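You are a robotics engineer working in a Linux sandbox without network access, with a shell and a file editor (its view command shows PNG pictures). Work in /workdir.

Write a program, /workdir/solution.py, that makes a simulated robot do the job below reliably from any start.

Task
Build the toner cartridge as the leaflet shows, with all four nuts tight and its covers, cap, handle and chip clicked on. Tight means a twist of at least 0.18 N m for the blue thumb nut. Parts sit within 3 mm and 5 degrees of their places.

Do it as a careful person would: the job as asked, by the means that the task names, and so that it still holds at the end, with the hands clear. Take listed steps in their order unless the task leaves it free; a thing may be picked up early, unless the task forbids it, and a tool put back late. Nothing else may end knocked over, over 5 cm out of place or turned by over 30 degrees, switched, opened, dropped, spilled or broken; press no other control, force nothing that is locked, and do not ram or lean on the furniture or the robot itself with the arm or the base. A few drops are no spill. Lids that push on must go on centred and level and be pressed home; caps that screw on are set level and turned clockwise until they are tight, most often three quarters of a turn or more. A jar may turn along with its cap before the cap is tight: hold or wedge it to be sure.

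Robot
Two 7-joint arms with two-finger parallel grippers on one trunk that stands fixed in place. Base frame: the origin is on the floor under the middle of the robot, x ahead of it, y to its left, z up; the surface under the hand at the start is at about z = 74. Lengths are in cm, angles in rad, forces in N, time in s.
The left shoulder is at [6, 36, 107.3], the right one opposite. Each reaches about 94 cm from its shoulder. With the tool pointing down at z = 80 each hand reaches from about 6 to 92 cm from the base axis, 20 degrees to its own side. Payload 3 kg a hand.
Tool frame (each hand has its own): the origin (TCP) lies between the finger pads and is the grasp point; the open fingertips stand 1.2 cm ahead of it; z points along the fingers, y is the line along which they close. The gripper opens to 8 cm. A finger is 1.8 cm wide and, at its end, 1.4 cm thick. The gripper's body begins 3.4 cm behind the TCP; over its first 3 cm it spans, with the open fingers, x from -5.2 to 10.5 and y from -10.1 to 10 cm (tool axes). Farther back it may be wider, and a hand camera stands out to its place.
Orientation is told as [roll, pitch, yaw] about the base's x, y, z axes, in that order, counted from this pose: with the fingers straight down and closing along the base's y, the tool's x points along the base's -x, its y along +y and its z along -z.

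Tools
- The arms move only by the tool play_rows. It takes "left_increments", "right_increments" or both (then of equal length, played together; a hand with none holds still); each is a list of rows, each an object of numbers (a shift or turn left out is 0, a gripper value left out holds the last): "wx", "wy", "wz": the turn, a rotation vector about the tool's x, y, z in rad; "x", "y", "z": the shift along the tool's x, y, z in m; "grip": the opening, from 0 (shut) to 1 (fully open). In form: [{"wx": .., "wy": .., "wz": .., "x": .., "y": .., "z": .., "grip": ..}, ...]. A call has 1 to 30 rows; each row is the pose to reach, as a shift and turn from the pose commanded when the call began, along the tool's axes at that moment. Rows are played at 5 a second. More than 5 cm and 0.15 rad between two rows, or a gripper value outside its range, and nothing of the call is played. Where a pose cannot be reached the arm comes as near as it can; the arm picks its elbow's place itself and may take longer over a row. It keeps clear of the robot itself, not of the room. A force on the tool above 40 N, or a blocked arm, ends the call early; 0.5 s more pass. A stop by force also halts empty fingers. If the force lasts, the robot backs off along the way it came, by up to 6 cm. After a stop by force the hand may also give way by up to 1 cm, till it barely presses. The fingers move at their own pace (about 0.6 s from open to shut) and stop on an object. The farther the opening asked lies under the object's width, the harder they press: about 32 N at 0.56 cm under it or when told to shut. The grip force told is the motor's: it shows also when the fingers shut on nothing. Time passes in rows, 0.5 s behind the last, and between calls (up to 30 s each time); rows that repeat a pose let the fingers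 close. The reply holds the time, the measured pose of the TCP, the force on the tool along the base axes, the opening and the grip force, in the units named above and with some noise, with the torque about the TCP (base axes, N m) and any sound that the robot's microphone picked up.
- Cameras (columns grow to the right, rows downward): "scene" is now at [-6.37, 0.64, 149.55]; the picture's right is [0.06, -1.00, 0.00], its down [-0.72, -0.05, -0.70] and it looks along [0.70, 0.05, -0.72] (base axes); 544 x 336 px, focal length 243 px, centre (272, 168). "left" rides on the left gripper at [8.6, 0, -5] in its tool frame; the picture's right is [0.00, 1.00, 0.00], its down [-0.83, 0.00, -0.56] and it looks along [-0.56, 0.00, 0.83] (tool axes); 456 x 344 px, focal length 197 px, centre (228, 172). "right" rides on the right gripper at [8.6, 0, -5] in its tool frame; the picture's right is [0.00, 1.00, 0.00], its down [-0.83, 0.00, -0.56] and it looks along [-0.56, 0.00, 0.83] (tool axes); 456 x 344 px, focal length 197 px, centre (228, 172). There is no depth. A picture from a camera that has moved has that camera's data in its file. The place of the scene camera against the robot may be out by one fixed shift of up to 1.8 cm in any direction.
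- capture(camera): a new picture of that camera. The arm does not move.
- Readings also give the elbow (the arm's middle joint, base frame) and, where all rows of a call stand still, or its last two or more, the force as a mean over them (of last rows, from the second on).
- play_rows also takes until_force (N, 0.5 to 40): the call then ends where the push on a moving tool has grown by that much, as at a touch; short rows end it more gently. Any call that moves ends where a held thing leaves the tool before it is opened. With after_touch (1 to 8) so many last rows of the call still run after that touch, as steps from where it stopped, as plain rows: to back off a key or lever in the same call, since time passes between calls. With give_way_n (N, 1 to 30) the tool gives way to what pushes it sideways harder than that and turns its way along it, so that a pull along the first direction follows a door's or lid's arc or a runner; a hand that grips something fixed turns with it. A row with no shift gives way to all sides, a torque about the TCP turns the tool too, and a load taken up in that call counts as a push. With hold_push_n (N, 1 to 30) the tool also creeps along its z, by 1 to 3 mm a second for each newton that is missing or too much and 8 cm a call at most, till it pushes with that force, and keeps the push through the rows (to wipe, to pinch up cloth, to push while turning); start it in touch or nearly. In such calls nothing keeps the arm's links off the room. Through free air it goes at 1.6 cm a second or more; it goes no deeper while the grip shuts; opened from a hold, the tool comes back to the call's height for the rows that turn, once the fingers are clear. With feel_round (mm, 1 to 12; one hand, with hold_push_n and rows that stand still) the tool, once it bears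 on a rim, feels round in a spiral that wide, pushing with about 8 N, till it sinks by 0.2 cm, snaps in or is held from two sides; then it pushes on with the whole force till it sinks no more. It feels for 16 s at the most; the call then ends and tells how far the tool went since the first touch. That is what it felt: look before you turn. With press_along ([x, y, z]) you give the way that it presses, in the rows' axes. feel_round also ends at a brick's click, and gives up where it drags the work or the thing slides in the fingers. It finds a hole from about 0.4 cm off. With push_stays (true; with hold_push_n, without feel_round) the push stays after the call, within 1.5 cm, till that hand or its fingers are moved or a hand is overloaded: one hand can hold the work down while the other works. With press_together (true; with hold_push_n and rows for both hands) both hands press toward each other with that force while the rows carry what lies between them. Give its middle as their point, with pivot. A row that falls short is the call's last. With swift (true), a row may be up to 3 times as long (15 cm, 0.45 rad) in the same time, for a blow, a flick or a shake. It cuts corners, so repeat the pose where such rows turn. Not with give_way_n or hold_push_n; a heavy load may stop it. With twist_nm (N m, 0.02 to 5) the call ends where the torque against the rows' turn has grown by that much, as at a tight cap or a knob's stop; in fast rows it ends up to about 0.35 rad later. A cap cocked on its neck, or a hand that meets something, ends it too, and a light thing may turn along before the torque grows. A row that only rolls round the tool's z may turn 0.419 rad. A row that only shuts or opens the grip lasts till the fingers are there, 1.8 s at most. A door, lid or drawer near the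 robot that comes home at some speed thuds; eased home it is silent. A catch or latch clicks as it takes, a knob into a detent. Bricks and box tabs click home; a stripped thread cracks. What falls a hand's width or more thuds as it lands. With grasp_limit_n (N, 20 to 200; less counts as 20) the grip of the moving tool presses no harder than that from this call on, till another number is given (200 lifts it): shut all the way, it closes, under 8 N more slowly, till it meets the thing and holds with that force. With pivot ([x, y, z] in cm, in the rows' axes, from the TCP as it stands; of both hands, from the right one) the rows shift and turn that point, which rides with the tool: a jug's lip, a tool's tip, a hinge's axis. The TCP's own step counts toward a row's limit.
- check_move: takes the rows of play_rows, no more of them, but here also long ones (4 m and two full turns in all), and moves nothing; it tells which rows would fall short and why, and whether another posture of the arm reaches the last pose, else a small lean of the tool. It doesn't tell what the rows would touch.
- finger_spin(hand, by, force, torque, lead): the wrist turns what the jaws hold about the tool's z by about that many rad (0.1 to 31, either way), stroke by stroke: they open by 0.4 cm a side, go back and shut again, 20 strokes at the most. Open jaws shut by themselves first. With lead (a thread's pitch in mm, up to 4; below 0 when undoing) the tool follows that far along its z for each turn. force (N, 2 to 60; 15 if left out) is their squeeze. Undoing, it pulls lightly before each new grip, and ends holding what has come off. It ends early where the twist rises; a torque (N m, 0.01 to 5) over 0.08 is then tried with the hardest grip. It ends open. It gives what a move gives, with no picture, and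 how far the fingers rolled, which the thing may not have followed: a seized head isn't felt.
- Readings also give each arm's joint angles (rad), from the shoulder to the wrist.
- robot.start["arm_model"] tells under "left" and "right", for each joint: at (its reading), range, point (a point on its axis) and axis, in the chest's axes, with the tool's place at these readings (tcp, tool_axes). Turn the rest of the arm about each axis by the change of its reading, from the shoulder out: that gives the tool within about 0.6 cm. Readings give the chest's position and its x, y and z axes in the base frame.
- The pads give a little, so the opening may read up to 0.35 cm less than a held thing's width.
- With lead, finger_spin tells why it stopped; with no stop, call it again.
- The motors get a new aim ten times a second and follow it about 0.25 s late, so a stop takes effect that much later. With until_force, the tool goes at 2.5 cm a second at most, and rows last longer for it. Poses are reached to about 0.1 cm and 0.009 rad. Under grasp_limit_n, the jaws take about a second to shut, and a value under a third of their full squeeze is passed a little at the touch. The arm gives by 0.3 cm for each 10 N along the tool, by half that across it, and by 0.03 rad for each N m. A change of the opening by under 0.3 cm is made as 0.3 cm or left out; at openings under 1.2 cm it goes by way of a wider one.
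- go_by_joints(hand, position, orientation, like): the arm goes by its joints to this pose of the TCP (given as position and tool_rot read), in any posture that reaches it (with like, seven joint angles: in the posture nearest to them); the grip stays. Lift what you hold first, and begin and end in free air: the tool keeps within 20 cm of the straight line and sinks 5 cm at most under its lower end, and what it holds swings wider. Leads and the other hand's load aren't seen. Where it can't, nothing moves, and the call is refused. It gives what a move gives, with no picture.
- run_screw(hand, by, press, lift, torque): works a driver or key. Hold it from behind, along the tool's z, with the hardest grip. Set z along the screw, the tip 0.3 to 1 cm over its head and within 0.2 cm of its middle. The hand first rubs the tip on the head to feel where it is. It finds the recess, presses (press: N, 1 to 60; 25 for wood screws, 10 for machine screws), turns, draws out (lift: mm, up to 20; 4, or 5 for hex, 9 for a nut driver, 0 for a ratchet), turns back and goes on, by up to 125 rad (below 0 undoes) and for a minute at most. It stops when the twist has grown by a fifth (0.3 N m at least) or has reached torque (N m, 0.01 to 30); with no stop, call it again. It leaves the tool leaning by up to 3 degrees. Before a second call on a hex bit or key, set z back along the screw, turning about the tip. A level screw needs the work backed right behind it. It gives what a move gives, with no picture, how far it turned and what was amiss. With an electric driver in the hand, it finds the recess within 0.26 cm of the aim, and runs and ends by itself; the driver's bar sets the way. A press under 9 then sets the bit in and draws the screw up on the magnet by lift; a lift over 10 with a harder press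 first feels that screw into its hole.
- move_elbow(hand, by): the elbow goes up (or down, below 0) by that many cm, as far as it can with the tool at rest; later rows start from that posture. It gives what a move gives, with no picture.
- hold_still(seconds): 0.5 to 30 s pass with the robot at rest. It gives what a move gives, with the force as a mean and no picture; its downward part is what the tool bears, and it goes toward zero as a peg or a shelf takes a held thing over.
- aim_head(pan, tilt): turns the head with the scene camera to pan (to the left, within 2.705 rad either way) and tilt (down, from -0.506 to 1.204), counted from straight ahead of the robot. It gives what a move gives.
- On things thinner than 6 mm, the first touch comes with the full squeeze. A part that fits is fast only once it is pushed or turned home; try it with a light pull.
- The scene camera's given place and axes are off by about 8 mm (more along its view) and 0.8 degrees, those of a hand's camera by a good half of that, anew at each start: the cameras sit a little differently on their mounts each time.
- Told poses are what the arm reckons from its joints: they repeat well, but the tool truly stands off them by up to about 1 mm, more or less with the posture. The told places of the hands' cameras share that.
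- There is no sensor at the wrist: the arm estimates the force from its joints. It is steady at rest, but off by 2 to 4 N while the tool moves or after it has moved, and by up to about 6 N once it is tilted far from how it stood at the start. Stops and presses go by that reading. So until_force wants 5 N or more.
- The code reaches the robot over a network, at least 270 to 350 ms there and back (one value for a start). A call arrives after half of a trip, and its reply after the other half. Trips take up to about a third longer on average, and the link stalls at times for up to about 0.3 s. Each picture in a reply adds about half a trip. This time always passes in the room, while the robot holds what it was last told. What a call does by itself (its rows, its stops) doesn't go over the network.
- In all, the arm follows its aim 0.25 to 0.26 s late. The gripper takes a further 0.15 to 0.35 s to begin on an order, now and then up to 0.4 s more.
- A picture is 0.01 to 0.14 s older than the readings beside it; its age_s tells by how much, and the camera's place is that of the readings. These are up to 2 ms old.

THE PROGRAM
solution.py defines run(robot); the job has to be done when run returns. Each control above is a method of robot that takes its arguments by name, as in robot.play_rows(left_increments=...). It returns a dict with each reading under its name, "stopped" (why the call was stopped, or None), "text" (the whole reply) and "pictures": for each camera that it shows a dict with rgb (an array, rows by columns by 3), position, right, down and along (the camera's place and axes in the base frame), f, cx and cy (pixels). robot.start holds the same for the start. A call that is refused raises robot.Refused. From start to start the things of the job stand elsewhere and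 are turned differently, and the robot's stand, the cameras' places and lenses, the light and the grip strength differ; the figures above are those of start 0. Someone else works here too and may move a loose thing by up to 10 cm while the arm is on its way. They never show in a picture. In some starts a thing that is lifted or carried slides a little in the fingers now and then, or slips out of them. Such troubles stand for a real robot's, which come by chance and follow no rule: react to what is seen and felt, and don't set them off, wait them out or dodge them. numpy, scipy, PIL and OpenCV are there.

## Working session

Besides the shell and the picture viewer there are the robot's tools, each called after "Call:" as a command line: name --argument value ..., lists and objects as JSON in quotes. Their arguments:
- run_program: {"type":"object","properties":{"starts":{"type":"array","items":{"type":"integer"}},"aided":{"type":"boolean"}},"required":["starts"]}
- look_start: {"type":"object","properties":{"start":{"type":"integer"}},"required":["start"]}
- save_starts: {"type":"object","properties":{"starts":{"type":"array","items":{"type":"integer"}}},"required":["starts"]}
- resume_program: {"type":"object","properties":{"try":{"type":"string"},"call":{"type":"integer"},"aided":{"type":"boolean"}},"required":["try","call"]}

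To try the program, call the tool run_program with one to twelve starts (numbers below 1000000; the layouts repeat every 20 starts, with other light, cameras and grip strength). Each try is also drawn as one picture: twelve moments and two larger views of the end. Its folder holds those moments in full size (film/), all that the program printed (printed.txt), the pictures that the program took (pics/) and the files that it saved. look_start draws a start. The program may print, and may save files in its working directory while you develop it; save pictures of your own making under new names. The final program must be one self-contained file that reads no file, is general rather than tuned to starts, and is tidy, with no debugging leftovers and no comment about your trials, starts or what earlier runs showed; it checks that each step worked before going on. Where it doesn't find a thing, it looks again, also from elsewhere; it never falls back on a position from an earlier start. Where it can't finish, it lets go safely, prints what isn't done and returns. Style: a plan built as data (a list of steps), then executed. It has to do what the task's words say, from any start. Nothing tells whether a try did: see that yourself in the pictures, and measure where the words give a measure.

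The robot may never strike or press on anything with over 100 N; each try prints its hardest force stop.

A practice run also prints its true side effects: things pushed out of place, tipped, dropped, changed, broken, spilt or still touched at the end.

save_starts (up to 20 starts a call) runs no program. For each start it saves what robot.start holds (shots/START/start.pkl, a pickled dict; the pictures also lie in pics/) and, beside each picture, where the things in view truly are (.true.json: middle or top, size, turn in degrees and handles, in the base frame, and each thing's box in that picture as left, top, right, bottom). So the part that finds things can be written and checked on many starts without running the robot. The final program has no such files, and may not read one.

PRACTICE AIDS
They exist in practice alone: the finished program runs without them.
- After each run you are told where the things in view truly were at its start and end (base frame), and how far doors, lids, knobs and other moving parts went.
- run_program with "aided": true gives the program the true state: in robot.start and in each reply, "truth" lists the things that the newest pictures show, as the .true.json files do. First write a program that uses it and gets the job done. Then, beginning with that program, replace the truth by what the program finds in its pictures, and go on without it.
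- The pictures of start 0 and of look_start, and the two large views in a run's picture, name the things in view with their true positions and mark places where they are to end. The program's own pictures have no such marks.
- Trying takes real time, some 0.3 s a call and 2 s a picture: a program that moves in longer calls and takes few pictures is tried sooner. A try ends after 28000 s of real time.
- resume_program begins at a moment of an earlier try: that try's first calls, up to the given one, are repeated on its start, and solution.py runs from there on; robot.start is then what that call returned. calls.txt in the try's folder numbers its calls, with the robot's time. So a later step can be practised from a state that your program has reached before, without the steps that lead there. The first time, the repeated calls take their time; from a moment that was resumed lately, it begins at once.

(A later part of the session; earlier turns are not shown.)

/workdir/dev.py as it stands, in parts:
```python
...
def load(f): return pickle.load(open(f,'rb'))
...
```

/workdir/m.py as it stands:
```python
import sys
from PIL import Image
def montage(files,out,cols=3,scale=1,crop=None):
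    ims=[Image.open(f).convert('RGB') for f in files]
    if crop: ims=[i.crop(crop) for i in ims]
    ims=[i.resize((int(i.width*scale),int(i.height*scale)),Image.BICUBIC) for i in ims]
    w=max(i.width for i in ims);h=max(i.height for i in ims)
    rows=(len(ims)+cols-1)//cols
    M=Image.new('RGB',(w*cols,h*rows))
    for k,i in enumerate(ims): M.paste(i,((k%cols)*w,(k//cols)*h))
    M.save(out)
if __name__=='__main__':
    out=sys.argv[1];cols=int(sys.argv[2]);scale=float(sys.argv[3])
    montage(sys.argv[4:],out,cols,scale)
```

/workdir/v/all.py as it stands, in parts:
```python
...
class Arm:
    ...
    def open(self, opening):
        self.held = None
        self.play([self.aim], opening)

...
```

```bash
cd /workdir && ls runs/035_start1014/pics | head -8; python3 - <<'E'
import json,glob,numpy as np
for f in sorted(glob.glob('runs/035_start1014/pics/*.json')):
    d=json.load(open(f)); n=f.split('/')[-1]
    k=int(n.split('_')[0])
    p=np.array(d['position']);a=np.array(d['along']);t=p+a*(75-p[2])/a[2]
    print(n[:-5],np.round(p).astype(int).tolist(),np.round(t[:2]).astype(int).tolist(),end=' | ')
E
echo; sed -n 120,175p runs/035_start1014/calls.txt | tr '\n' ';'; cat v/s3.py; cat ev.py; cat dev.py
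```

```text
000_left.json
000_left.png
000_right.json
000_right.png
000_scene.json
000_scene.png
002_right.json
002_right.png
000_left [54, 27, 109] [77, 28] | 000_right [42, -25, 110] [66, -25] | 000_scene [-6, -1, 150] [68, -5] | 002_right [61, -16, 110] [68, -16] | 004_left [61, 27, 110] [68, 27] | 007_left [66, 27, 104] [70, 31] | 009_right [65, -7, 101] [68, -2] | 012_right [50, 24, 115] [56, 19] | 014_left [64, 25, 103] [71, 28] | 018_left [66, 36, 97] [71, 36] | 020_left [66, 47, 97] [71, 47] | 029_left [73, 11, 87] [73, 3] | 033_left [73, 11, 84] [73, 5] | 038_left [73, 11, 84] [73, 5] | 043_left [68, 2, 97] [68, -2] | 045_left [71, 7, 99] [71, 2] | 048_left [75, 41, 97] [70, 41] | 050_left [74, 30, 97] [70, 30] | 057_left [78, 11, 87] [78, 3] | 060_left [78, 11, 84] [78, 5] | 064_left [78, 11, 84] [78, 5] | 071_left [70, 4, 97] [70, 0] | 073_left [72, 8, 99] [72, 3] | 076_left [75, 36, 97] [70, 36] | 078_left [75, 25, 97] [70, 25] | 084_left [79, 11, 87] [80, 3] | 086_left [79, 11, 84] [80, 5] | 091_left [79, 11, 84] [80, 5] | 097_left [70, 5, 98] [70, 0] | 099_left [73, 9, 100] [73, 4] | 102_left [74, 25, 97] [70, 25] | 104_left [74, 14, 97] [70, 14] | 110_left [82, 11, 87] [86, 3] | 113_left [82, 11, 84] [85, 5] | 116_left [82, 11, 84] [85, 5] | 121_left [71, 7, 99] [71, 2] | 123_left [73, 10, 101] [73, 5] | 125_left [75, 30, 97] [70, 30] | 128_left [74, 19, 97] [70, 20] | 135_left [82, 12, 85] [82, 1] | 138_left [81, 12, 83] [82, 4] | 141_left [81, 12, 83] [82, 4] | 144_left [81, 12, 83] [82, 4] | 147_left [81, 12, 82] [82, 5] | 153_left [70, 6, 98] [70, 1] | 155_left [73, 9, 100] [73, 4] | 158_left [70, 36, 97] [74, 36] | 160_left [69, 47, 97] [73, 47] | 162_left [70, 36, 101] [78, 36] | 164_left [70, 48, 101] [78, 48] | 166_left [66, 32, 101] [74, 32] | 169_left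 [66, 44, 101] [74, 44] | 171_left [48, 32, 101] [56, 32] | 173_left [48, 44, 101] [56, 44] | 175_left [53, 54, 96] [57, 54] | 178_left [53, 65, 96] [57, 65] | 180_left [49, 53, 101] [57, 53] | 182_left [49, 65, 101] [57, 65] | 184_left [53, 55, 95] [57, 55] | 186_left [53, 66, 95] [57, 66] | 189_left [49, 54, 101] [57, 54] | 191_left [49, 66, 101] [57, 66] | 193_left [53, 55, 94] [57, 55] | 195_left [53, 66, 94] [57, 66] | 197_left [49, 54, 101] [57, 54] | 200_left [49, 66, 101] [57, 66] | 202_left [46, 62, 95] [50, 62] | 204_left [46, 73, 95] [50, 73] | 206_left [44, 69, 94] [46, 65] | 208_left [54, 73, 94] [56, 69] | 211_left [43, 61, 101] [50, 61] | 213_left [42, 73, 101] [50, 73] | 215_left [48, 32, 101] [56, 32] | 217_left [48, 44, 101] [56, 44] | 219_left [51, 62, 96] [52, 58] | 221_left [62, 64, 96] [63, 60] | 224_left [49, 53, 101] [57, 53] | 226_left [49, 65, 101] [57, 65] | 228_left [44, 69, 94] [46, 65] | 230_left [54, 73, 94] [56, 69] | 232_left [42, 61, 101] [50, 61] | 234_left [42, 73, 101] [50, 73] | 237_left [48, 32, 101] [56, 32] | 239_left [48, 44, 101] [56, 44] | 241_left [51, 62, 95] [52, 58] | 243_left [62, 65, 95] [63, 61] | 245_left [49, 54, 101] [57, 54] | 248_left [49, 66, 101] [57, 66] | 250_left [44, 69, 94] [46, 65] | 252_left [54, 73, 94] [56, 69] | 254_left [42, 61, 101] [50, 61] | 256_left [42, 73, 101] [50, 73] | 259_left [48, 32, 101] [56, 32] | 261_left [48, 44, 101] [56, 44] | 263_left [51, 62, 96] [52, 58] | 265_left [62, 64, 96] [63, 60] | 267_left [49, 53, 101] [57, 53] | 269_left [49, 65, 101] [57, 65] | 272_left [51, 63, 95] [52, 59] | 274_left [62, 65, 95] [63, 61] | 276_left [49, 54, 101] [57, 54] | 278_left [49, 66, 101] [57, 66] | 281_left [67, 47, 96] [63, 47] | 283_left [68, 36, 96] [64, 36] | 287_left [55, 36, 101] [63, 36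] | 289_left [55, 48, 101] [63, 48] | 291_left [48, 32, 101] [56, 32] | 293_left [48, 44, 101] [56, 44] | 295_left [53, 55, 95] [57, 55] | 298_left [53, 66, 94] [57, 66] | 300_left [49, 54, 101] [57, 54] | 302_left [49, 66, 101] [57, 66] | 304_left [53, 55, 94] [57, 55] | 306_left [53, 66, 94] [57, 66] | 308_left [53, 54, 94] [57, 54] | 310_left [53, 65, 94] [57, 65] | 312_left [53, 55, 94] [57, 55] | 315_left [53, 66, 94] [57, 66] | 317_left [49, 54, 101] [57, 54] | 319_left [49, 66, 101] [57, 66] | 321_left [56, 62, 95] [56, 66] | 323_left [45, 62, 95] [45, 66] | 325_left [56, 63, 94] [56, 67] | 327_left [45, 63, 94] [45, 66] | 330_left [44, 69, 94] [45, 65] | 332_left [54, 73, 94] [56, 69] | 334_left [52, 60, 94] [54, 63] | 336_left [43, 68, 94] [46, 70] | 338_left [44, 69, 94] [45, 65] | 340_left [54, 73, 94] [56, 69] | 342_left [44, 69, 94] [45, 65] | 344_left [54, 73, 94] [56, 69] | 347_left [44, 68, 94] [45, 65] | 349_left [54, 73, 94] [56, 69] | 351_left [44, 68, 94] [45, 65] | 353_left [54, 72, 94] [56, 69] | 355_left [44, 68, 94] [46, 65] | 357_left [54, 72, 94] [56, 69] | 359_left [52, 60, 94] [54, 63] | 361_left [43, 67, 93] [46, 70] | 364_left [44, 69, 93] [45, 65] | 366_left [54, 73, 93] [55, 69] | 368_left [44, 69, 93] [45, 65] | 370_left [54, 73, 94] [56, 69] | 372_left [44, 68, 93] [45, 65] | 374_left [54, 73, 94] [56, 69] | 376_left [44, 68, 94] [45, 65] | 378_left [54, 73, 94] [56, 69] | 380_left [44, 68, 93] [45, 65] | 382_left [54, 73, 93] [56, 69] | 384_left [44, 68, 93] [45, 65] | 386_left [54, 73, 93] [56, 69] | 389_left [44, 68, 93] [45, 65] | 391_left [54, 73, 93] [56, 69] | 393_left [44, 68, 94] [45, 65] | 395_left [54, 73, 94] [55, 69] | 397_left [44, 68, 93] [45, 65] | 399_left [54, 73, 94] [56, 69] | 401_left [44, 68, 93] [45, 65] | 403_left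 [54, 73, 93] [56, 69] | 405_left [44, 68, 93] [45, 65] | 407_left [54, 72, 94] [56, 69] | 409_left [44, 68, 93] [45, 65] | 411_left [54, 72, 93] [56, 69] | 414_left [44, 68, 93] [46, 65] | 416_left [54, 72, 93] [56, 69] | 418_left [44, 68, 93] [45, 65] | 420_left [54, 72, 93] [56, 69] | 422_left [52, 60, 93] [54, 63] | 424_left [43, 67, 93] [46, 70] | 426_left [51, 60, 93] [54, 63] | 428_left [43, 68, 93] [46, 70] | 430_left [44, 69, 93] [45, 65] | 432_left [54, 73, 93] [56, 69] | 435_left [51, 60, 93] [54, 62] | 437_left [43, 67, 93] [46, 70] | 439_left [52, 63, 93] [54, 66] | 441_left [43, 70, 93] [46, 73] | 443_left [44, 73, 92] [45, 70] | 445_left [53, 78, 92] [55, 75] | 447_left [44, 73, 93] [45, 70] | 449_left [54, 78, 93] [55, 75] | 451_left [44, 73, 93] [45, 70] | 453_left [54, 78, 93] [55, 75] | 455_left [44, 73, 93] [45, 70] | 457_left [53, 78, 92] [55, 75] | 460_left [52, 65, 93] [54, 68] | 462_left [43, 72, 93] [45, 75] | 464_left [44, 73, 92] [45, 70] | 466_left [54, 78, 92] [55, 75] | 
120 232.8 s play_rows;121 234.0 s play_rows;122 234.3 s capture;123 236.2 s play_rows;124 236.5 s capture;125 238.3 s play_rows;126 239.5 s play_rows;127 241.2 s play_rows;128 242.8 s play_rows;129 245.3 s play_rows;130 245.6 s capture;131 247.2 s play_rows;132 247.5 s capture;133 253.5 s play_rows;134 253.8 s capture;135 255.7 s play_rows;136 256.0 s capture;137 259.9 s play_rows;138 260.2 s capture;139 262.2 s play_rows;140 262.5 s capture;141 266.6 s play_rows;142 266.9 s capture;143 268.9 s play_rows;144 269.2 s capture;145 273.6 s play_rows;146 273.9 s capture;147 275.7 s play_rows;148 276.1 s capture;149 279.5 s play_rows;150 279.8 s capture;151 281.6 s play_rows;152 281.9 s capture;153 286.8 s play_rows;154 287.1 s capture;155 289.1 s play_rows;156 289.4 s capture;157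 293.1 s play_rows;158 293.4 s capture;159 295.4 s play_rows;160 295.7 s capture;161 299.9 s play_rows;162 300.2 s capture;163 302.1 s play_rows;164 302.4 s capture;165 306.4 s play_rows;166 306.7 s capture;167 308.7 s play_rows;168 309.0 s capture;169 313.6 s play_rows;170 313.9 s capture;171 315.9 s play_rows;172 316.2 s capture;173 320.1 s play_rows;174 320.4 s capture;175 322.4 s play_rows;import sys;sys.path.insert(0,'/workdir');sys.path.insert(0,'/workdir/v')
from s2 import *
import pickle
out={}
for run in sys.argv[2:]:
    rec=[]
    def hook(w,arm,ps,bodies,marks):
        d=twist(inverse(arm.told)@arm.mount);rec.append((arm.name,d,[(b.name,b.frame.copy(),b.match) for b in bodies],[p.camera.copy() for p in ps]))
    w,ps,truth=replay(run,hook)
    e=np.array(list(errs(w,truth).values()));print(run,'median err',np.median(e,0).round(2),'max',np.abs(e).max(0),[round(b.match,2) for b in w.bodies[:4]],len(w.loose))
    for a in('left','right'):
        r=[x for x in rec if x[0]==a];print('  ',a,*[x[1][:3].round(2) for x in r],'z',np.round([b[1][2,3]-74 for b in r[2][2]],2),flush=True)
    out[run]=rec
pickle.dump(out,open(sys.argv[1],'wb'))
# replay of logged events
from dev import *
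import dev, json
from PIL import Image
class FR:
    def __init__(s): s.start=load('shots/0/start.pkl')
exec(open('/workdir/dbg.py').read().split('def _pics')[0].split('def _r(')[1].join(['def _r(','']))
_NM=dict(housing='housing',auger='auger',supply='supply',developer='developer',charge='charge',drum='imaging',bar='bearing',lid='lid',metering='metering',guard='guard',nut='nut',cap='cap',chip='chip',handle='handle')
def terr(e,b):
    c=[np.array(q['centre']) for q in e['truth'] if _NM.get(b.name,'#') in q['name']]
    return min((b.centre-x for x in c),key=np.linalg.norm).round(2) if c else None
def rd(run): return run if os.path.isdir(run) else sorted(glob.glob(f"/workdir/runs/{int(run.split('_')[0]):03d}_start{run.split('_')[1]}*"))[0]
@functools.lru_cache(None)
def events(run): return load(rd(run)+'/events.pkl')
@functools.lru_cache(None)
def picmap(run):
    c=[int(l.split()[0]) for l in open(rd(run)+'/calls.txt') if 'capture' in l]
    f=sorted((x[:-4] for x in glob.glob(rd(run)+'/pics/*.png')),key=lambda x:int(os.path.basename(x).split('_')[0]))
    return dict(zip(c[::-1],f[::-1]))
def picture(run,q):
    f=picmap(run)[q['call']];d=json.load(open(f+'.json'));d['rgb']=np.array(Image.open(f+'.png').convert('RGB'))
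    p=Picture(d,q['camera'],q['cast'],[(hand_shape(q['hands'][0][0],False),q['hands'][0][1]),(hand_shape(q['hands'][1][0]),q['hands'][1][1])]);p.name=q['name'];p.tool=q['hands'][0][1];return p
def event(run,i):
    e=events(run)[i];w=World(FR());_restore(w,e['snap'])
    for a,q in zip(w.arms,e['snap']['arms']):
        a.news[a.name+'_position']=q['tool'][:3,3];a.news[a.name+'_tool_rot']=Rotation.from_matrix(q['tool'][:3,:3]@np.diag([-1.,1,-1])).as_euler('xyz');a.news[a.name+'_opening']=q['opening']
    b=w.bodies[e['body']] if e['body'] is not None else Body(KINDS[e['name']].shape,e['before'],name=e['name'])
    return e,w,[picture(run,q) for q in e['pics']],b
def show(items,s=1.5,cols=2,crop=None,out='v/e.png',pad=25):
    ims=[]
    for run,i in items:
        e,w,ps,b=event(run,i);b.frame=e.get('after',b.frame)
        ims+=[overlay(p,[b],w.others(b),s=s,crop=crop,pad=pad) for p in ps]
    tile(ims,out,cols)
if __name__=='__main__':
    a=sys.argv[1:];s=float(a[0]);items=[];run=None
    for x in a[2:]:
        if '_' in x: run=x
        else: items.append((run,int(x)))
    show(items,abs(s),int(a[1]),'auto' if s<0 else None)
import glob,pickle,sys,os,time
def source(upto=99):
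    return ''.join(open(f).read() for f in sorted(glob.glob('/workdir/src/[0-9]*.py')) if int(os.path.basename(f)[:2])<=upto)
exec(compile(source(),'/workdir/v/all.py','exec'));open('/workdir/v/all.py','w').write(source())
np.set_printoptions(precision=3,suppress=True,linewidth=170)
def load(f): return pickle.load(open(f,'rb'))
def overlay(pic,bodies,others=(),s=2,gam=0.7,crop=None,flip=True,pad=15):
    im=cv2.resize((255*(pic.rgb/255)**gam).astype(np.uint8)[:,:,::-1],None,fx=s,fy=s,interpolation=cv2.INTER_CUBIC);allp=[]
    for b in bodies:
        rest=[(c.shape,c.frame) for c in bodies if c is not b]+list(others)
        pts,px,n=pic.edges_of(b.shape,b.frame,rest);allp.append(px)
        e,st=pic.nearest_edges(px,n,1.5)
        for p,ee,ss in zip(px,e,st):
            cv2.circle(im,(int((p[0]*s-.5)*16),int((p[1]*s-.5)*16)),12 if s<3 else 18,(0,255,0) if abs(ee)<.7 and ss>4 else (0,0,255),-1,cv2.LINE_AA,4)
    if crop=='auto':
        a=np.concatenate(allp)
        crop=(*np.maximum(a.min(0)-pad,0),*(a.max(0)+pad)) if len(a) else (0,0,50,50)
    if crop is not None: c=[int(x*s) for x in crop];im=im[c[1]:c[3],c[0]:c[2]]
    return np.ascontiguousarray(im[::-1,::-1] if flip else im)
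def tile(ims,out,cols=1):
    rows=[ims[i:i+cols] for i in range(0,len(ims),cols)]
    W=max(sum(i.shape[1] for i in r) for r in rows);M=np.zeros((sum(max(i.shape[0] for i in r) for r in rows),W,3),np.uint8);y=0
    for r in rows:
        x=0
        for i in r: M[y:y+i.shape[0],x:x+i.shape[1]]=i;x+=i.shape[1]
        y+=max(i.shape[0] for i in r)
    cv2.imwrite(out,M)
def toolpose(r,h): return pose(r[h+'_position'],Rotation.from_euler('xyz',r[h+'_tool_rot']).as_matrix()@np.diag([-1.,1,-1]))
MOUNT0=pose((8.6,0,-5),np.array([[0,1,0],[-.8269,0,-.5624],[-.5624,0,.8269]]).T)
CAL=load('/workdir/cal203.pkl')
def P203(i,f=None):
    h='right' if i<32 else 'left';d=load(f or f'/workdir/runs/007_start203/w{i:02d}.pkl')
    p=Picture(d['pic'],h,untwist(CAL[h,6][:6]));p.tool=p.told@inverse(MOUNT0);p.cast=(-.02,.01,0) if i<32 else (-.04,.025,0);p.hands=[(hand_shape(8),p.tool)]
    return p
def fit_dims(build,P,items,free=None,reaches=(3,2,1.5,1.5),prior=0.3):
    """items: list of (pictures, Body, others[, build args]); alternates joint GN on dims + body poses"""
    keys=free or list(P);P=dict(P);P0=dict(P)
    for reach in reaches:
        A=[];E=[];S=[]
        for k,it in enumerate(items):
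            pics,body,others=it[:3];arg=it[3:] 
            sh=build(P,*arg);body.shape=sh
            alt=[build({**P,q:P[q]+1e-5},*arg) for q in keys]
            for pic in pics:
                eye=apply(inverse(body.frame),pic.eye);base=sh.edges(eye)[0]
                pts,px,n=pic.edges_of(sh,body.frame,others)
                if not len(pts): continue
                from scipy.spatial import cKDTree
                idx=cKDTree(apply(body.frame,base)).query(pts)[1]
                e,st=pic.nearest_edges(px,n,reach)
                J=np.zeros((len(pts),len(keys)+6*len(items)))
                for j,a in enumerate(alt):
                    q=a.edges(eye)[0]
                    if len(q)==len(base): J[:,j]=((pic.project(apply(body.frame,q[idx]))-px)*n).sum(1)/1e-5
                for j in range(6):
                    J[:,len(keys)+6*k+j]=((pic.project(apply(body.frame@untwist(np.eye(6)[j]*1e-5),base[idx]))-px)*n).sum(1)/1e-5
                A.append(J);E.append(e);S.append(st)
        A,E,S=map(np.concatenate,(A,E,S));tr=S**2/(S**2+64)
        w=np.r_[np.full(len(keys),1/prior**2),np.concatenate([1/np.array(it[1].play)**2 for it in items])]
        x=np.zeros(len(w));cur=np.zeros(len(w));cur[:len(keys)]=[P[q]-P0[q] for q in keys]
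        for sc in (.6,.4,.3,.3):
            wt=tr/(1+((E-A@x)/(sc*reach))**2)**2;N=A.T@(A*wt[:,None])+np.diag(w);x=np.linalg.solve(N,A.T@(wt*E)-w*cur)
        for j,q in enumerate(keys): P[q]+=x[j]
        for k,it in enumerate(items): it[1].frame=it[1].frame@untwist(x[len(keys)+6*k:][:6])
    sd=np.sqrt(np.diag(np.linalg.inv(N)))
    print(' '.join(f'{q}={P[q]:.3f}'+(f'(±{sd[j]:.2f})' if sd[j]>.03 else '') for j,q in enumerate(keys)),'| med',round(float(np.median(np.abs(E))),3))
    for it in items: it[1].shape=build(P,*it[3:])
    return P
def rect(p,F,o,ex,ey,xr,yr,s=60,gam=0.6,gr=0.5,gain=1):
    a=xr[0]+(np.arange(int((xr[1]-xr[0])*s))+.5)/s;b=yr[1]-(np.arange(int((yr[1]-yr[0])*s))+.5)/s
    Q=apply(F,np.array(o,float)+a[None,:,None]*np.array(ex,float)+b[:,None,None]*np.array(ey,float))
    uv=(p.project(Q)-0.5).astype(np.float32)
    im=cv2.remap(p.rgb,uv[...,0],uv[...,1],cv2.INTER_CUBIC)
    im=np.clip(255*gain*(np.maximum(im,0)/255.)**gam,0,255).astype(np.uint8)[:,:,::-1].copy()
    if gr:
      for x in np.arange(np.ceil(xr[0]/gr)*gr,xr[1],gr):
        u=int(round((x-xr[0])*s))
        if x==int(x):cv2.putText(im,f'{x:g}',(u+2,12),0,0.4,(0,0,255),1)
        for y in np.arange(np.ceil(yr[0]/gr)*gr,yr[1],gr):
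            v=int(round((yr[1]-y)*s));cv2.drawMarker(im,(u,v),(0,0,255),cv2.MARKER_CROSS,5 if x==int(x) and y==int(y) else 2,1)
      for y in np.arange(np.ceil(yr[0]),yr[1],1):
        v=int(round((yr[1]-y)*s));cv2.putText(im,f'{y:g}',(2,v-2),0,0.4,(0,0,255),1)
    return im
def aim(p,c,half=2,s=340,gam=.7):
    """virtual camera looking at c"""
    c=np.array(c,float);z=unit(c-p.eye);x=unit(np.cross(z,Z)) if abs(z[2])<.98 else -p.camera[:3,0];x=unit(x-z*(x@z));y=np.cross(x,z)
    return rect(p,np.eye(4),c,x,y,(-half,half),(-half,half),s/2/half,gam,0)
def PX(f,h):
    d=load(f);p=Picture(d['pic'],h,untwist(CAL[h,6][:6]));p.tool=p.told@inverse(MOUNT0);p.news=d['news'];p.hands=[(hand_shape(p.news[h+'_opening']),p.tool)];return p
```

```bash
cd /workdir && cat v/s2.py v/s1.py; cat src/45_search.py; python3 m.py v/e.png 2 1.4 runs/035_start1014/pics/002_right.png runs/035_start1014/pics/004_left.png runs/035_start1014/pics/012_right.png runs/035_start1014/pics/178_left.png
```

```text
# offline replay of the survey
import sys;sys.path.insert(0,'/workdir')
from ev import *
import dev
def prep(run):
    ev=events(run);pics={}
    for e in ev[:4]:
        if e['name']=='housing' and e['n']<=14:
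            for q in e['pics']: pics[q['call']]=q
    return [pics[c] for c in sorted(pics)],ev[0]['truth']
def replay(run,hook=None):
    qs,truth=prep(run);w=World(FR());it=iter(qs);made=[]
    def told(q):
        d=json.load(open(picmap(run)[q['call']]+'.json'))
        return pose(d['position'],Rotation.from_matrix(np.stack([d['right'],d['down'],d['along']],1)).as_matrix())
    for a in w.arms:
        q=next(q for q in qs if q['name']==a.name);a.mount=inverse(q['hands'][0][1])@told(q);a.told=a.mount
    def view(arm,*a,**k):
        q=next(it);assert q['name']==arm.name;p=picture(run,q);p.camera=p.tool@arm.mount;made.append(p);return p
    w.view=view
    def search(b): raise Lost(b.name)
    w.search=search
    G=dev.__dict__;real=G['calibrate']
    def cal(world,arm,ps,bodies,reaches,marks=None):
        real(world,arm,ps,bodies,reaches,marks)
        if hook: hook(world,arm,ps,bodies,marks)
    G['calibrate']=cal
    try: G['survey'](w)
    finally: G['calibrate']=real
    return w,made,truth
def errs(w,truth):
    return {b.name:terr(dict(truth=truth),b) for b in w.bodies if terr(dict(truth=truth),b) is not None}
if __name__=='__main__':
    for run in sys.argv[1:]:
        def hook(w,arm,ps,bodies,marks):
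            d=twist(inverse(arm.told)@arm.mount);print(' ',arm.name,len(bodies),d[:3].round(2),d[3:].round(4),[f'{b.name} {b.match:.2f} z{b.frame[2,3]-74:.2f}' for b in bodies[:4]])
        w,ps,truth=replay(run,hook)
        print(run,errs(w,truth))
        tile([overlay(p,[b for b in w.bodies if b.name!='leaflet'],s=1.5) for p in ps],'v/e.png',2)
import sys;sys.path.insert(0,'/workdir')
from ev import *
def wide(run):
    d=rd(run);out=[]
    for f,h in (('002_right','right'),('004_left','left')):
        j=json.load(open(f'{d}/pics/{f}.json'));j['rgb']=np.array(Image.open(f'{d}/pics/{f}.png').convert('RGB'))
        cam=pose(j['position'],Rotation.from_matrix(np.stack([j['right'],j['down'],j['along']],1)).as_matrix())
        out.append(Picture(j,cam,colour_cast(j['rgb']),[(hand_shape(8.0,False),cam@inverse(MOUNT0))]))
    return out
if __name__=='__main__':
  for run in sys.argv[1:]:
    ps=wide(run)
    for rep in range(3):
        w=World(FR());t=time.time();s=''
        for name in ("housing","rack","tray","mat"):
            body=unplaced(name)
            found=[w.spot([p],body,WORK_AREA,[KINDS[name].level]) for p in ps]
            b=best_of(found);s+=f'{name} '+' '.join(f'{f.match:.2f}/{f.rating:.2f}@{f.centre[:2].round(0)}' if f else '-' for f in found)+'; '
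            if w.adopt(body,b,0.8): w.standing[name]=body
        print(run,s,round(time.time()-t,1))


# ---------------------------------------------------------------- searching pictures for things

def guesses(pictures, kind, shape, spots, levels, vacant, count=40):
    """The likeliest poses of a thing that lies on one of the levels, over one of the spots (x, y)."""
    paint, radius = PAINTS.index(shape.paint), shape.radius
    own = shape.skin[shape.skin[:, 3] == paint, :3]
    anchor = np.r_[own[np.linalg.norm(own - shape.middle, axis=1).argmin()], 1]
    yaws = spaced(0, math.pi if kind.twin and len(kind.rests) == 1 else 2 * math.pi, np.clip(1.2 / radius, 0.1, 0.5))
    turned = np.concatenate([spin(np.outer(yaws, Z)) @ kind.lying(rest) for rest in kind.rests])
    turned[:, :2, 3] -= (turned @ anchor)[:, :2]
    blur, least = (10, 0.05) if shape.paint == "slate" else (1.2, 0.3)
    seeds = []
    for level in levels:
        points = np.c_[spots, np.full(len(spots), TABLE + level + (turned @ anchor)[:, 2].mean())]
        seen = np.array([p.sample(p.project(points), p.evidence(blur)[..., [paint, -1]]) for p in pictures])
        likely = (seen[..., 0] * seen[..., 1]).sum(0) >= least * seen[..., 1].sum(0)
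        likely &= seen[..., 1].any(0) | (radius > 12) & np.any([p.inside(p.project(points)) for p in pictures], 0)
        seeds += [(x, y, TABLE + level) for x, y in spots[likely]]
    if not seeds:
        return np.zeros((0, 4, 4))
    frames = (pose(RANDOM.permutation(seeds)[:30000 // len(turned)])[:, None] @ turned).reshape(-1, 4, 4)
    frames = frames[np.argsort(-sum(picture.rate(shape, frames, 2.5, skip=3)[0] for picture in pictures))[:3000]]
    cells = np.c_[frames[:, :2, 3] / min(radius, 2.5), 2 * frames[:, :3, 0], 1.4 * frames[:, :3, 2]].round()
    frames = frames[np.sort(np.unique(cells, axis=0, return_index=True)[1])]
    return frames[vacant(frames)][:count]


def rating(pictures, shape, frames, blur=0.7):
    """The mean rating of poses over the pictures, each counted by how much of the shape it shows."""
    merits, shares = np.array([picture.rate(shape, frames, blur) for picture in pictures]).transpose(1, 0, 2)
    return merits.sum(0) / np.maximum(shares.sum(0).max(), 1)


def improve(pictures, shape, frames, play, vacant=None, level=False, rounds=14):
    """Lets each guess wander, by ever smaller steps, to where it rates best; gives the best first.

    A level guess turns only about the vertical.
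    """
    centre = shift(*shape.middle)
    for i in range(rounds):
        if not len(frames):
            break
        scale, blur = 0.1 ** (i / rounds), (2.5, 1.2, 0.7)[3 * i // rounds]
        steps = RANDOM.normal(size=(len(frames), 32, 6)) * (RANDOM.random((len(frames), 32, 6)) < 0.45)
        steps[:, 0] = 0
        upright = steps[..., 3:4] * frames[:, None, 2, :3] * play[3:].max()
        steps = np.concatenate([steps[..., :3] * play[:3], upright if level else steps[..., 3:] * play[3:]], -1)
        tries = np.repeat(frames, 32, 0) @ centre @ untwist(steps.reshape(-1, 6) * scale) @ inverse(centre)
        merits = rating(pictures, shape, tries, blur).reshape(-1, 32)
        order = np.argsort(-merits.max(1))[:max(8, int(0.85 * len(frames)))]
        frames = tries.reshape(-1, 32, 4, 4)[order, merits.argmax(1)[order]]
        frames = frames[vacant(frames)] if vacant else frames
    return frames


def judged(pictures, shape, frame, play, others, level=False):
    """A Body fitted to the pictures from this pose, with its match and rating."""
    play = np.minimum(play, np.repeat((0.4, 0.15), 3))
    if level:
        play[3:] = np.maximum(play[3:] * np.abs(frame[2, :3]), 1e-4)
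    body = Body(shape, frame, play)
    fit(pictures, [body], others)
    body.rating = rating(pictures, shape, body.frame[None])[0]
    return body


def pick_out(pictures, shape, frames, play, others, vacant=None, level=False):
    """Improves guessed poses, and fits the best few that differ."""
    distinct = []
    for frame in improve(pictures, shape, frames, play, vacant, level):
        if len(distinct) < 4 and not any(alike(frame, other, 0.25, 0.08) for other in distinct):
            distinct.append(frame)
    return [judged(pictures, shape, frame, play, others, level) for frame in distinct]


def likeliest(pictures, kind, bodies, play, others):
    """The best of the bodies. One that lies in none of its rests has to be clearly better than one
    that does, and much better if there is nothing near it to lean on."""
    best = best_of(bodies)
    if best is None:
        return None
    resting = [body for body in bodies if kind.is_resting(body.frame)]
    if best not in resting:
        resting += pick_out(pictures, best.shape, np.array([kind.at_rest(best.frame)] * 8), play, others, level=True)
    props = np.concatenate([np.zeros((0, 3))] + [apply(frame, shape.lines[:, :3]) for shape, frame in others])
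    props = props[props[:, 2] > best.shape.lowest(best.frame) + 0.2]
    leans = best.shape.distance(apply(inverse(best.frame), props)).min(initial=9) < 0.7
    return best_of(resting) if best_of(resting).merit + (0.1 if leans else 0.6) > best.merit else best


def best_of(bodies):
    return max(filter(None, bodies), key=lambda body: body.merit, default=None)


def slid_along(picture, body):
    """By how much a long body has to slide along its x for its near end to lie on the edges in a close picture."""
    axis, slides = body.frame[:3, 0], np.arange(-0.6, 0.61, 0.02)
    points, pixels, normals = picture.edges_of(body.shape, body.frame)
    pace = picture.project(points + 0.1 * axis) - pixels
    across = np.abs((pace * normals).sum(1)) > np.maximum(0.7 * np.linalg.norm(pace, axis=1), 1)
    if across.sum() < 4:
        return 0.0
    spots, image = picture.project(points[across] + slides[:, None, None] * axis), np.sqrt(picture.rgb + 10)
    steps = picture.sample(spots + normals[across], image) - picture.sample(spots - normals[across], image)
    merits = ndimage.gaussian_filter1d((np.linalg.norm(steps, axis=-1) ** 0.5 * picture.inside(spots)).mean(1), 1)
    return slides[merits.argmax()] if merits.max() > 1.5 * np.median(merits) else 0.0


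def right_way_round(pictures, kind, body, others):
    """The body, or the pose that it is easily mistaken for, if that explains the pictures better."""
    if body is None or kind.mistaken is None:
        return body
    middle = shift(*body.shape.middle)
    turned = body.frame @ middle @ kind.mistaken @ inverse(middle)
    if kind.dots and dots_seen(pictures, kind, turned) <= dots_seen(pictures, kind, body.frame):
        return body
    level = kind.is_resting(body.frame)
    found = pick_out(pictures, body.shape, np.array([turned] * 12), 2 * body.play, others, level=level)
    return best_of(found + [judged(pictures, body.shape, turned, body.play, others, level) if kind.dots else body])


def dots_seen(pictures, kind, frame):
    """Above zero if the places of a thing's dots are clearly darker than their surroundings."""
    total = 0.0
    for picture, dot in itertools.product(pictures, kind.dots):
        points = apply(frame, dot + np.outer([0, -0.6, 0.6], X))
        if picture.shows(points).all() and unit(picture.eye - points[0]) @ frame[:3, 2] > 0.15:
            light = np.log(picture.sample(picture.project(points)) + 8)[:, 0]
            total += light[1:].mean() - light[0] - 0.2
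    return total
```

View /workdir/v/e.png

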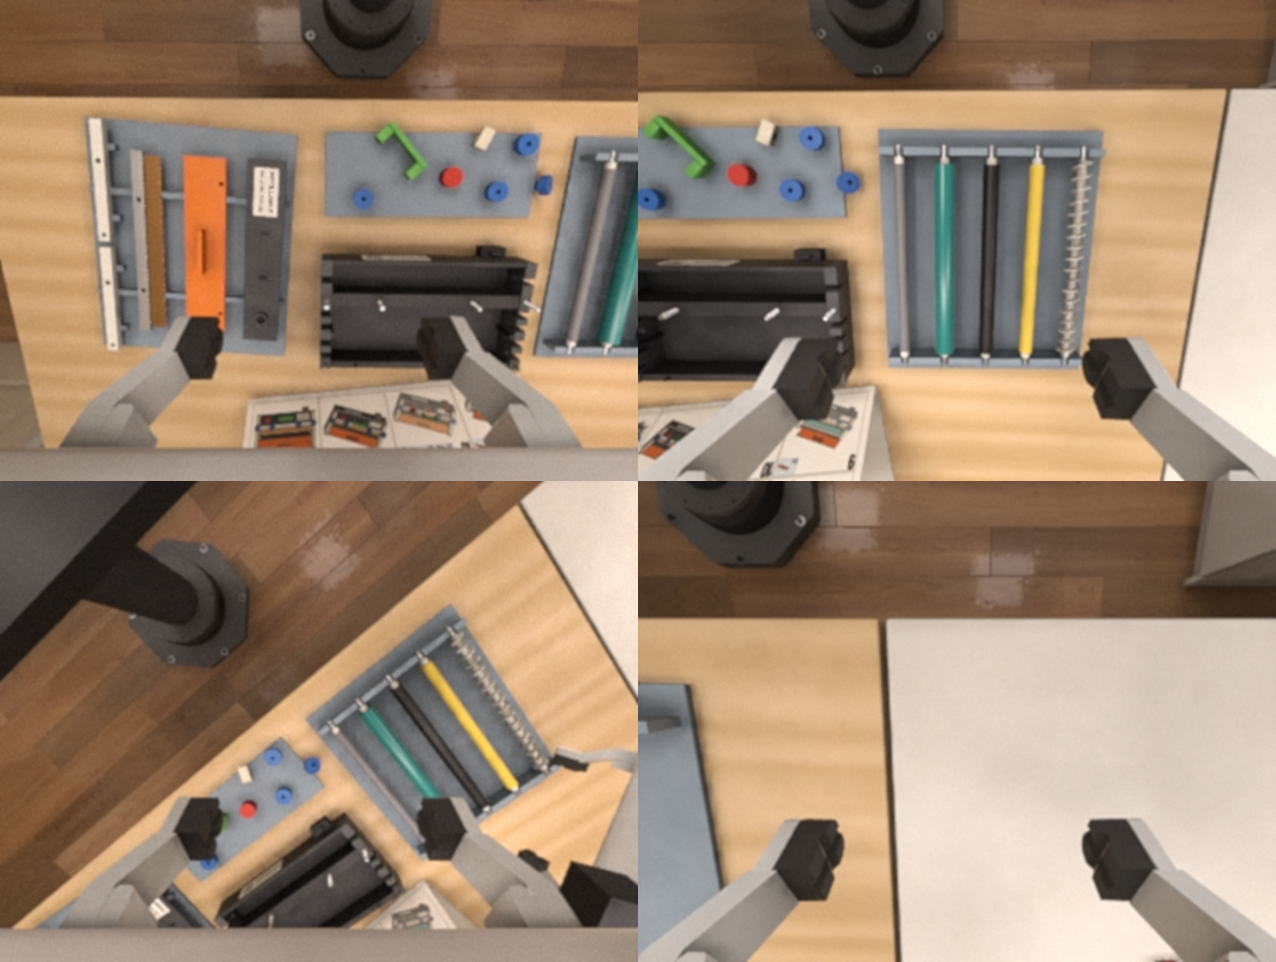

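```bash
cd /workdir && python3 v/s1.py 35_1014; cat src/30_fit.py
```

```text
35_1014 housing 0.51/0.82@[79. -2.] 0.82/0.86@[77. -2.]; rack 0.81/0.42@[71. 30.] 0.86/0.96@[70. 31.]; tray 0.35/0.33@[64.  7.] 0.51/0.53@[67. 29.]; mat 0.72/0.88@[60. -1.] 0.00/0.95@[71. 25.];  4.4
35_1014 housing 0.79/0.94@[78. -2.] 0.82/0.85@[77. -2.]; rack 0.57/0.34@[ 67. -33.] 0.87/0.96@[70. 31.]; tray 0.89/0.37@[71. 29.] 0.68/0.52@[67. 29.]; mat 0.79/0.94@[60. -1.] 0.76/0.79@[59. -1.];  3.3
35_1014 housing 0.79/0.95@[78. -2.] 0.81/0.86@[77. -2.]; rack 0.83/0.48@[69. 29.] 0.87/0.96@[70. 31.]; tray 0.89/0.37@[71. 29.] 0.63/0.50@[68. 29.]; mat 0.81/0.92@[60. -1.] 0.74/0.79@[59. -1.];  3.4


# ---------------------------------------------------------------- fitting shapes to pictures

def tints(rgb):
    """log red / green, log blue / green and log brightness of each pixel."""
    logs = np.log(cv2.GaussianBlur(np.asarray(rgb, np.float32), (0, 0), 0.7) + 8)
    return np.stack([logs[..., 0] - logs[..., 1], logs[..., 2] - logs[..., 1], logs.mean(-1)], -1)


def colour_cast(rgb):
    """How far a camera's colours are off, judged by the slate-blue plates beside the wooden table."""
    slate, wood = np.array([-0.06, 0.038, 4.77]), np.array([0.18, -0.28])
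    values = tints(rgb).reshape(-1, 3)
    values = values[values[:, 2] > 4.2]
    counts = np.histogram2d(values[:, 0], values[:, 1], 160, [(-0.8, 0.8)] * 2)[0]
    casts = grid(*[np.arange(-0.22, 0.225, 0.01)] * 2)
    support = [ndimage.gaussian_filter(counts, blur)[tuple(((casts + tint + 0.8) * 100).astype(int).T)]
               for tint, blur in ((slate[:2], 1.5), (wood, 4))]
    plates = np.linalg.norm(values[:, :2] - slate[:2] - casts[np.argmax(support[0] * support[1])], axis=1) < 0.04
    return np.median(values[plates], axis=0) - slate if plates.any() else np.zeros(3)


class Picture:
    """A picture, the pose of its camera (right, down, along), and the hands (shape, pose) in front of it."""

    def __init__(self, data, camera, cast, hands):
        self.camera, self.cast, self.hands = camera, cast, hands
        self.focal, self.middle = data["f"], np.array([data["cx"], data["cy"]])
        self.rgb = np.asarray(data["rgb"], np.float32)
        self.size = np.array(self.rgb.shape[1::-1])
        self.maps = {}

    @property
    def eye(self):
        return self.camera[:3, 3]

    def project(self, points):
        local = (points - self.eye) @ self.camera[:3, :3]
        return self.middle + self.focal * local[..., :2] / np.maximum(local[..., 2:], 1e-3)

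    def inside(self, pixels, border=3):
        return ((pixels > border) & (pixels < self.size - border)).all(-1)

    def shows(self, points, others=()):
        """Which points are in the picture and not behind a hand or another body."""
        shown = self.inside(self.project(points))
        for shape, frame in self.hands + list(others):
            back = inverse(frame)
            shown[shown] = ~shape.hides(apply(back, self.eye), apply(back, points[shown]), 0.08)
        return shown

    def sample(self, pixels, image=None):
        """Values of the picture, or of an image of its size, at these pixels."""
        image = self.rgb if image is None else image
        spots = pixels.reshape(-1, 2).astype(np.float32) - 0.5
        padded = np.resize(spots, (-(-max(len(spots), 1) // 512) * 512, 2)).reshape(-1, 512, 2)
        values = cv2.remap(image, padded, None, cv2.INTER_LINEAR, borderMode=cv2.BORDER_REPLICATE)
        return values.reshape((-1,) + image.shape[2:])[:len(spots)].reshape(pixels.shape[:-1] + image.shape[2:])

    def evidence(self, blur):
        """For each pixel, spread by blur: how like each paint it is, the doubled angle of the edge
        there (two values), and whether it is free of the hands."""
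        if not self.maps:
            tint = tints(self.rgb) - np.float32(self.cast)
            maps = []
            for a, b, stray, darkest, lightest in PALETTE.values():
                way, off = np.float32(b) - np.float32(a), tint[..., :2] - np.float32(a)
                off -= np.clip(off @ way / (way @ way), 0, 1)[..., None] * way
                shade = np.maximum(np.maximum(darkest - tint[..., 2], tint[..., 2] - lightest), 0)
                maps.append(1 / (1 + ((off ** 2).sum(-1) / (1.5 * stray) ** 2 + (shade / 0.15) ** 2) ** 2))
            smooth = cv2.GaussianBlur(np.sqrt(self.rgb + 10), (0, 0), 0.8)
            gx, gy = (cv2.Sobel(smooth, cv2.CV_32F, *order) / 8 for order in ((1, 0), (0, 1)))
            xx, yy, xy = (gx * gx).sum(2), (gy * gy).sum(2), (gx * gy).sum(2)
            maps += [(xx - yy) / (xx + yy + 0.15), 2 * xy / (xx + yy + 0.15)]
            self.maps[0] = np.stack(maps, -1).astype(np.float32)
        if blur not in self.maps:
            free = np.zeros(self.rgb.shape[:2], np.float32)
            free[2:-2, 2:-2] = 1
            for shape, frame in self.hands:
                for box in shape.boxes:
                    corners = apply(frame, grid(*box.T))
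                    if ((corners - self.eye) @ self.camera[:3, 2] > 1).all():
                        cv2.fillConvexPoly(free, cv2.convexHull(self.project(corners).astype(np.int32)), 0)
            spread = cv2.GaussianBlur(self.maps[0], (0, 0), blur)
            spread[..., -2:] *= math.hypot(1, blur / 1.5)
            self.maps[blur] = np.dstack([spread, free])
        return self.maps[blur]

    def rate(self, shape, frames, blur=0.7, skip=1):
        """How well the shape at each of the poses explains the picture, and how much of it is in view."""
        maps = self.evidence(blur).reshape(-1, len(PAINTS) + 3)
        local = (inverse(self.camera) @ frames).astype(np.float32)
        turns, places = local[:, :3, :3].transpose(0, 2, 1), local[:, None, :3, 3]
        eyes = -(turns @ places.transpose(0, 2, 1))[..., 0] - shape.middle
        used, index = np.unique((eyes @ DIRECTIONS.T).argmax(1), return_inverse=True)
        sketch = np.array([shape.sketch(direction)[::skip] for direction in used])[index]

        def spots(points):
            seen = points @ turns + places
            flat_part = seen[..., :2] / np.maximum(seen[..., 2:], 1)
            pixels = np.clip(flat_part * self.focal + np.float32(self.middle), 0, self.size - 1).astype(int)
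            return pixels[..., 1] * self.size[0] + pixels[..., 0], flat_part

        (skin, _), (edge, rays), (halo, _) = spots(sketch[..., :3]), spots(sketch[..., 4:7]), spots(sketch[..., 10:])
        ways = sketch[..., 7:10] @ turns
        dx, dy = np.moveaxis(unit(ways[..., :2] - rays * ways[..., 2:]), -1, 0)
        along_edge = np.maximum(maps[edge, -3] * (dy * dy - dx * dx) - maps[edge, -2] * 2 * dx * dy, -0.2)
        merit = ((maps[skin, sketch[..., 3].astype(int)] - 0.3) * maps[skin, -1]
                 + (0.1 - 0.6 * maps[halo, PAINTS.index(shape.paint)]) * maps[halo, -1]
                 + (along_edge - 0.2) * maps[edge, -1])
        return merit.mean(1), maps[skin, -1].mean(1)

    def edges_of(self, shape, frame, others=()):
        """The edge points of a body that should show, their pixels and the normals there."""
        eye = apply(inverse(frame), self.eye)
        points, tangents = shape.edges(eye)
        keep = self.inside(self.project(apply(frame, points)))
        keep[keep] = ~shape.hides(eye, points[keep])
        keep[keep] = self.shows(apply(frame, points[keep]), others)
        return self.traced(apply(frame, points[keep]), tangents[keep] @ frame[:3, :3].T)

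    def traced(self, points, tangents):
        """The edge points that are not seen end on, their pixels and the normals there."""
        across = np.linalg.norm(np.cross(unit(points - self.eye), tangents), axis=1) > 0.25
        points, tangents = points[across], tangents[across]
        pixels = self.project(points)
        return points, pixels, unit(self.project(points + 0.01 * tangents) - pixels)[:, ::-1] * [1, -1]

    def nearest_edges(self, pixels, normals, reach):
        """For each pixel, how far along its normal the likeliest edge lies, and its strength."""
        steps = np.arange(-reach - 1.0, reach + 1.01, 0.5)
        spots = pixels[:, None] + normals[:, None] * steps[:, None]
        sideways = (normals[:, ::-1] * [1, -1])[:, None]
        profile = sum(self.sample(spots + sideways * side) for side in (-0.8, 0, 0.8)) / 3
        slope = np.linalg.norm(ndimage.gaussian_filter1d(profile, 1.0, axis=1, order=1), axis=2) * 2
        left, centre, right = slope[:, :-2], slope[:, 1:-1], slope[:, 2:]
        peak = (centre > left) & (centre >= right) & (centre > 0.2 * slope.max(1, keepdims=True))
        merit = peak * np.sqrt(centre) * np.exp(-(steps[1:-1] / reach) ** 2)
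        rows, best = np.arange(len(pixels)), merit.argmax(1)
        a, b, c = left[rows, best], centre[rows, best], right[rows, best]
        offset = steps[1:-1][best] + 0.25 * (a - c) / np.minimum(a - 2 * b + c, -1e-6)
        found = merit[rows, best] > 0
        return np.where(found, offset, reach), b * found


@dataclass(eq=False)
class Body:
    """A shape at a pose. play: how far a fit may shift and turn it along its own axes."""
    shape: Shape
    frame: np.ndarray
    play: tuple = (1e-4,) * 6
    name: str = ""
    match: float = 0.0
    rating: float = 0.0

    @property
    def centre(self):
        return apply(self.frame, self.shape.middle)

    @property
    def merit(self):
        return self.match + self.rating


def fit(pictures, bodies, others=(), reaches=(3, 2, 1.5, 1.5), camera_play=(1e-5,) * 6, marks=None):
    """Moves the bodies until their edges lie on those in the pictures.

    Sets each body's match, the share of its edges that lie on one in the picture; edges that fall
    together there count once. With some play the camera is corrected too, and that correction is
    returned; marks are edges fixed to its hand.
    """
    weights = 1 / np.concatenate([body.play for body in bodies] + [camera_play]) ** 2
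    state = np.zeros(len(weights))
    frames, cameras = [body.frame for body in bodies], [picture.camera for picture in pictures]
    for reach in reaches:
        found = []
        for picture, i in itertools.product(pictures, range(-1 if marks else 0, len(bodies))):
            if i < 0:
                frame = picture.hands[0][1]
                edges = picture.traced(apply(frame, marks.lines[:, :3]), marks.lines[:, 3:] @ frame[:3, :3].T)
            else:
                frame, rest = bodies[i].frame, [(b.shape, b.frame) for b in bodies if b is not bodies[i]]
                edges = picture.edges_of(bodies[i].shape, frame, rest + list(others))
            points, pixels, normals = edges
            error, strength = picture.nearest_edges(pixels, normals, reach)
            local = (points - picture.eye) @ picture.camera[:3, :3]
            pull = np.c_[normals, -(normals * local[:, :2]).sum(1) / local[:, 2]] * picture.focal / local[:, 2:]
            row = np.zeros((len(points), len(state)))
            row[:, -6:] = -np.c_[pull, np.cross(local, pull)]
            if i >= 0:
                pull = pull @ picture.camera[:3, :3].T @ frame[:3, :3]
                row[:, 6 * i:6 * i + 6] = np.c_[pull, np.cross(apply(inverse(frame), points), pull)]
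            crowd = cKDTree(pixels).query_ball_point(pixels, 0.12 * picture.focal / local[:, 2], return_length=True)
            found.append((row, error, strength, 1 / np.maximum(crowd, 1), np.full(len(points), i)))
        rows, errors, strengths, shares, owners = map(np.concatenate, zip(*found))
        trust = strengths ** 2 / (strengths ** 2 + 8.0 ** 2)
        step = np.zeros(len(state))
        for scale in (0.6, 0.4, 0.3, 0.3):
            weight = trust / (1 + ((errors - rows @ step) / (scale * reach)) ** 2) ** 2
            normal = rows.T @ (rows * weight[:, None]) + np.diag(weights)
            step = np.linalg.solve(normal, rows.T @ (weight * errors) - weights * state)
        state += step
        for i, body in enumerate(bodies):
            body.frame = frames[i] @ untwist(state[6 * i:6 * i + 6])
        for picture, camera in zip(pictures, cameras):
            picture.camera = camera @ untwist(state[-6:])
    on_edge = shares * (strengths > 4) * np.exp(-((errors - rows @ step) / 0.9) ** 2)
    for i, body in enumerate(bodies):
        body.match = float(on_edge[owners == i].sum() / max(shares[owners == i].sum(), 12))
    return untwist(state[-6:])
```

```bash
cd /workdir && python3 - <<'E'
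import json,glob,numpy as np
for f in sorted(glob.glob('runs/035_start1017/pics/*.json')):
    d=json.load(open(f)); n=f.split('/')[-1]
    k=int(n.split('_')[0])
    if k<150: continue
    p=np.array(d['position']);a=np.array(d['along']);t=p+a*(75-p[2])/a[2]
    print(n[:-5],np.round(p).astype(int).tolist(),np.round(t[:2]).astype(int).tolist(),end=' | ')
E
echo; sed -n 135,260p runs/035_start1017/calls.txt | sed 's/ s play_rows/p/; s/ s capture/c/' | tr '\n' ';'
```

```text
153_left [71, 7, 96] [71, 3] | 155_left [74, 11, 98] [74, 6] | 159_right [69, -45, 95] [73, -45] | 161_right [69, -34, 95] [73, -34] | 168_right [69, -32, 94] [73, -32] | 170_right [69, -21, 94] [72, -21] | 172_right [69, -38, 95] [73, -38] | 174_right [69, -27, 95] [73, -27] | 183_right [64, -32, 94] [68, -32] | 185_right [64, -21, 94] [68, -21] | 188_right [60, -33, 99] [68, -33] | 190_right [60, -21, 99] [68, -21] | 192_right [67, -18, 100] [72, -18] | 194_right [65, -9, 100] [70, -9] | 196_right [68, -18, 99] [73, -17] | 198_right [64, -10, 100] [69, -9] | 201_right [67, -18, 98] [72, -18] | 203_right [65, -10, 98] [69, -9] | 205_right [84, -13, 96] [82, -9] | 207_right [82, -16, 94] [80, -12] | 210_right [68, -18, 98] [72, -18] | 212_right [65, -10, 98] [70, -9] | 214_right [53, -45, 95] [57, -45] | 216_right [53, -34, 95] [57, -34] | 222_right [67, -11, 88] [78, -11] | 225_right [67, -12, 86] [76, -11] | 227_right [67, -12, 84] [75, -11] | 230_right [67, -12, 84] [75, -11] | 235_right [67, -12, 83] [74, -11] | 240_right [67, -17, 98] [72, -17] | 242_right [65, -7, 98] [69, -7] | 244_right [67, -18, 97] [72, -18] | 246_right [65, -10, 98] [69, -10] | 248_right [68, -18, 98] [72, -18] | 251_right [65, -9, 98] [70, -9] | 253_right [67, -18, 98] [72, -18] | 255_right [65, -10, 99] [69, -9] | 257_right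 [67, -18, 98] [72, -18] | 259_right [65, -10, 98] [70, -9] | 261_right [84, -13, 96] [82, -9] | 264_right [82, -16, 94] [80, -12] | 266_right [68, -18, 97] [72, -18] | 268_right [65, -10, 98] [70, -9] | 270_right [68, -18, 97] [72, -18] | 272_right [65, -10, 98] [70, -9] | 274_right [68, -18, 98] [72, -18] | 276_right [65, -10, 98] [70, -9] | 279_right [84, -13, 96] [82, -9] | 281_right [82, -15, 94] [80, -12] | 283_right [84, -13, 95] [82, -9] | 285_right [82, -16, 93] [80, -13] | 287_right [84, -13, 95] [82, -9] | 289_right [82, -16, 93] [80, -13] | 291_right [68, -18, 97] [72, -18] | 293_right [65, -10, 97] [70, -9] | 
135 272.1p;136 274.0p;137 275.5p;138 277.6p;139 280.9p;140 281.2c;141 283.3p;142 283.7c;143 288.9p;144 289.2c;145 291.2p;146 291.6c;147 295.4p;148 296.7p;149 298.0p;150 300.1p;151 301.6p;152 303.7p;153 307.1p;154 307.4c;155 309.3p;156 309.8c;157 313.9p;158 314.3c;159 316.4p;160 316.8c;161 320.3p;162 320.7c;163 322.4p;164 322.8c;165 327.5p;166 327.8c;167 329.7p;168 330.0c;169 334.6p;170 334.9c;171 336.8p;172 337.5c;173 344.6p;174 345.0c;175 346.7p;176 347.1c;177 354.5p;178 354.9c;179 356.8p;180 357.2c;181 363.1p;182 363.4c;183 365.5p;184 365.9c;185 368.5p;186 370.4p;187 371.9p;188 375.3p;189 375.7c;190 378.2p;191 379.5p;192 379.9c;193 382.5p;194 382.8c;195 384.6p;196 385.8p;197 386.2c;198 388.1p;199 389.5p;200 391.4p;201 394.7p;202 395.1c;203 397.1p;204 398.8p;205 400.7p;206 401.1c;207 403.0p;208 403.3c;209 407.2p;210 407.6c;211 409.5p;212 409.9c;213 414.4p;214 414.8c;215 416.6p;216 417.1c;217 420.8p;218 421.2c;219 423.1p;220 423.5c;221 428.3p;222 428.6c;223 430.4p;224 430.8c;225 438.1p;226 438.5c;227 440.0p;228 440.4c;229 447.1p;230 447.5c;231 449.2p;232 449.6c;233 454.0p;234 454.4c;235 456.1p;236 456.5c;237 460.4p;238 460.7c;239 462.6p;240 463.0c;241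 470.5p;242 470.9c;243 473.2p;244 473.6c;245 477.1p;246 477.5c;247 479.0p;248 479.4c;249 482.2p;250 482.5c;251 484.2p;252 484.5c;253 490.9p;254 491.3c;255 493.0p;256 493.3c;257 499.0p;
```

```bash
cd /workdir && P=runs/035_start1017/pics; python3 m.py v/e.png 3 1.0 $P/161_right.png $P/168_right.png $P/172_right.png $P/174_right.png $P/183_right.png $P/188_right.png $P/190_right.png $P/192_right.png $P/205_right.png
```

```text
(no output)
```

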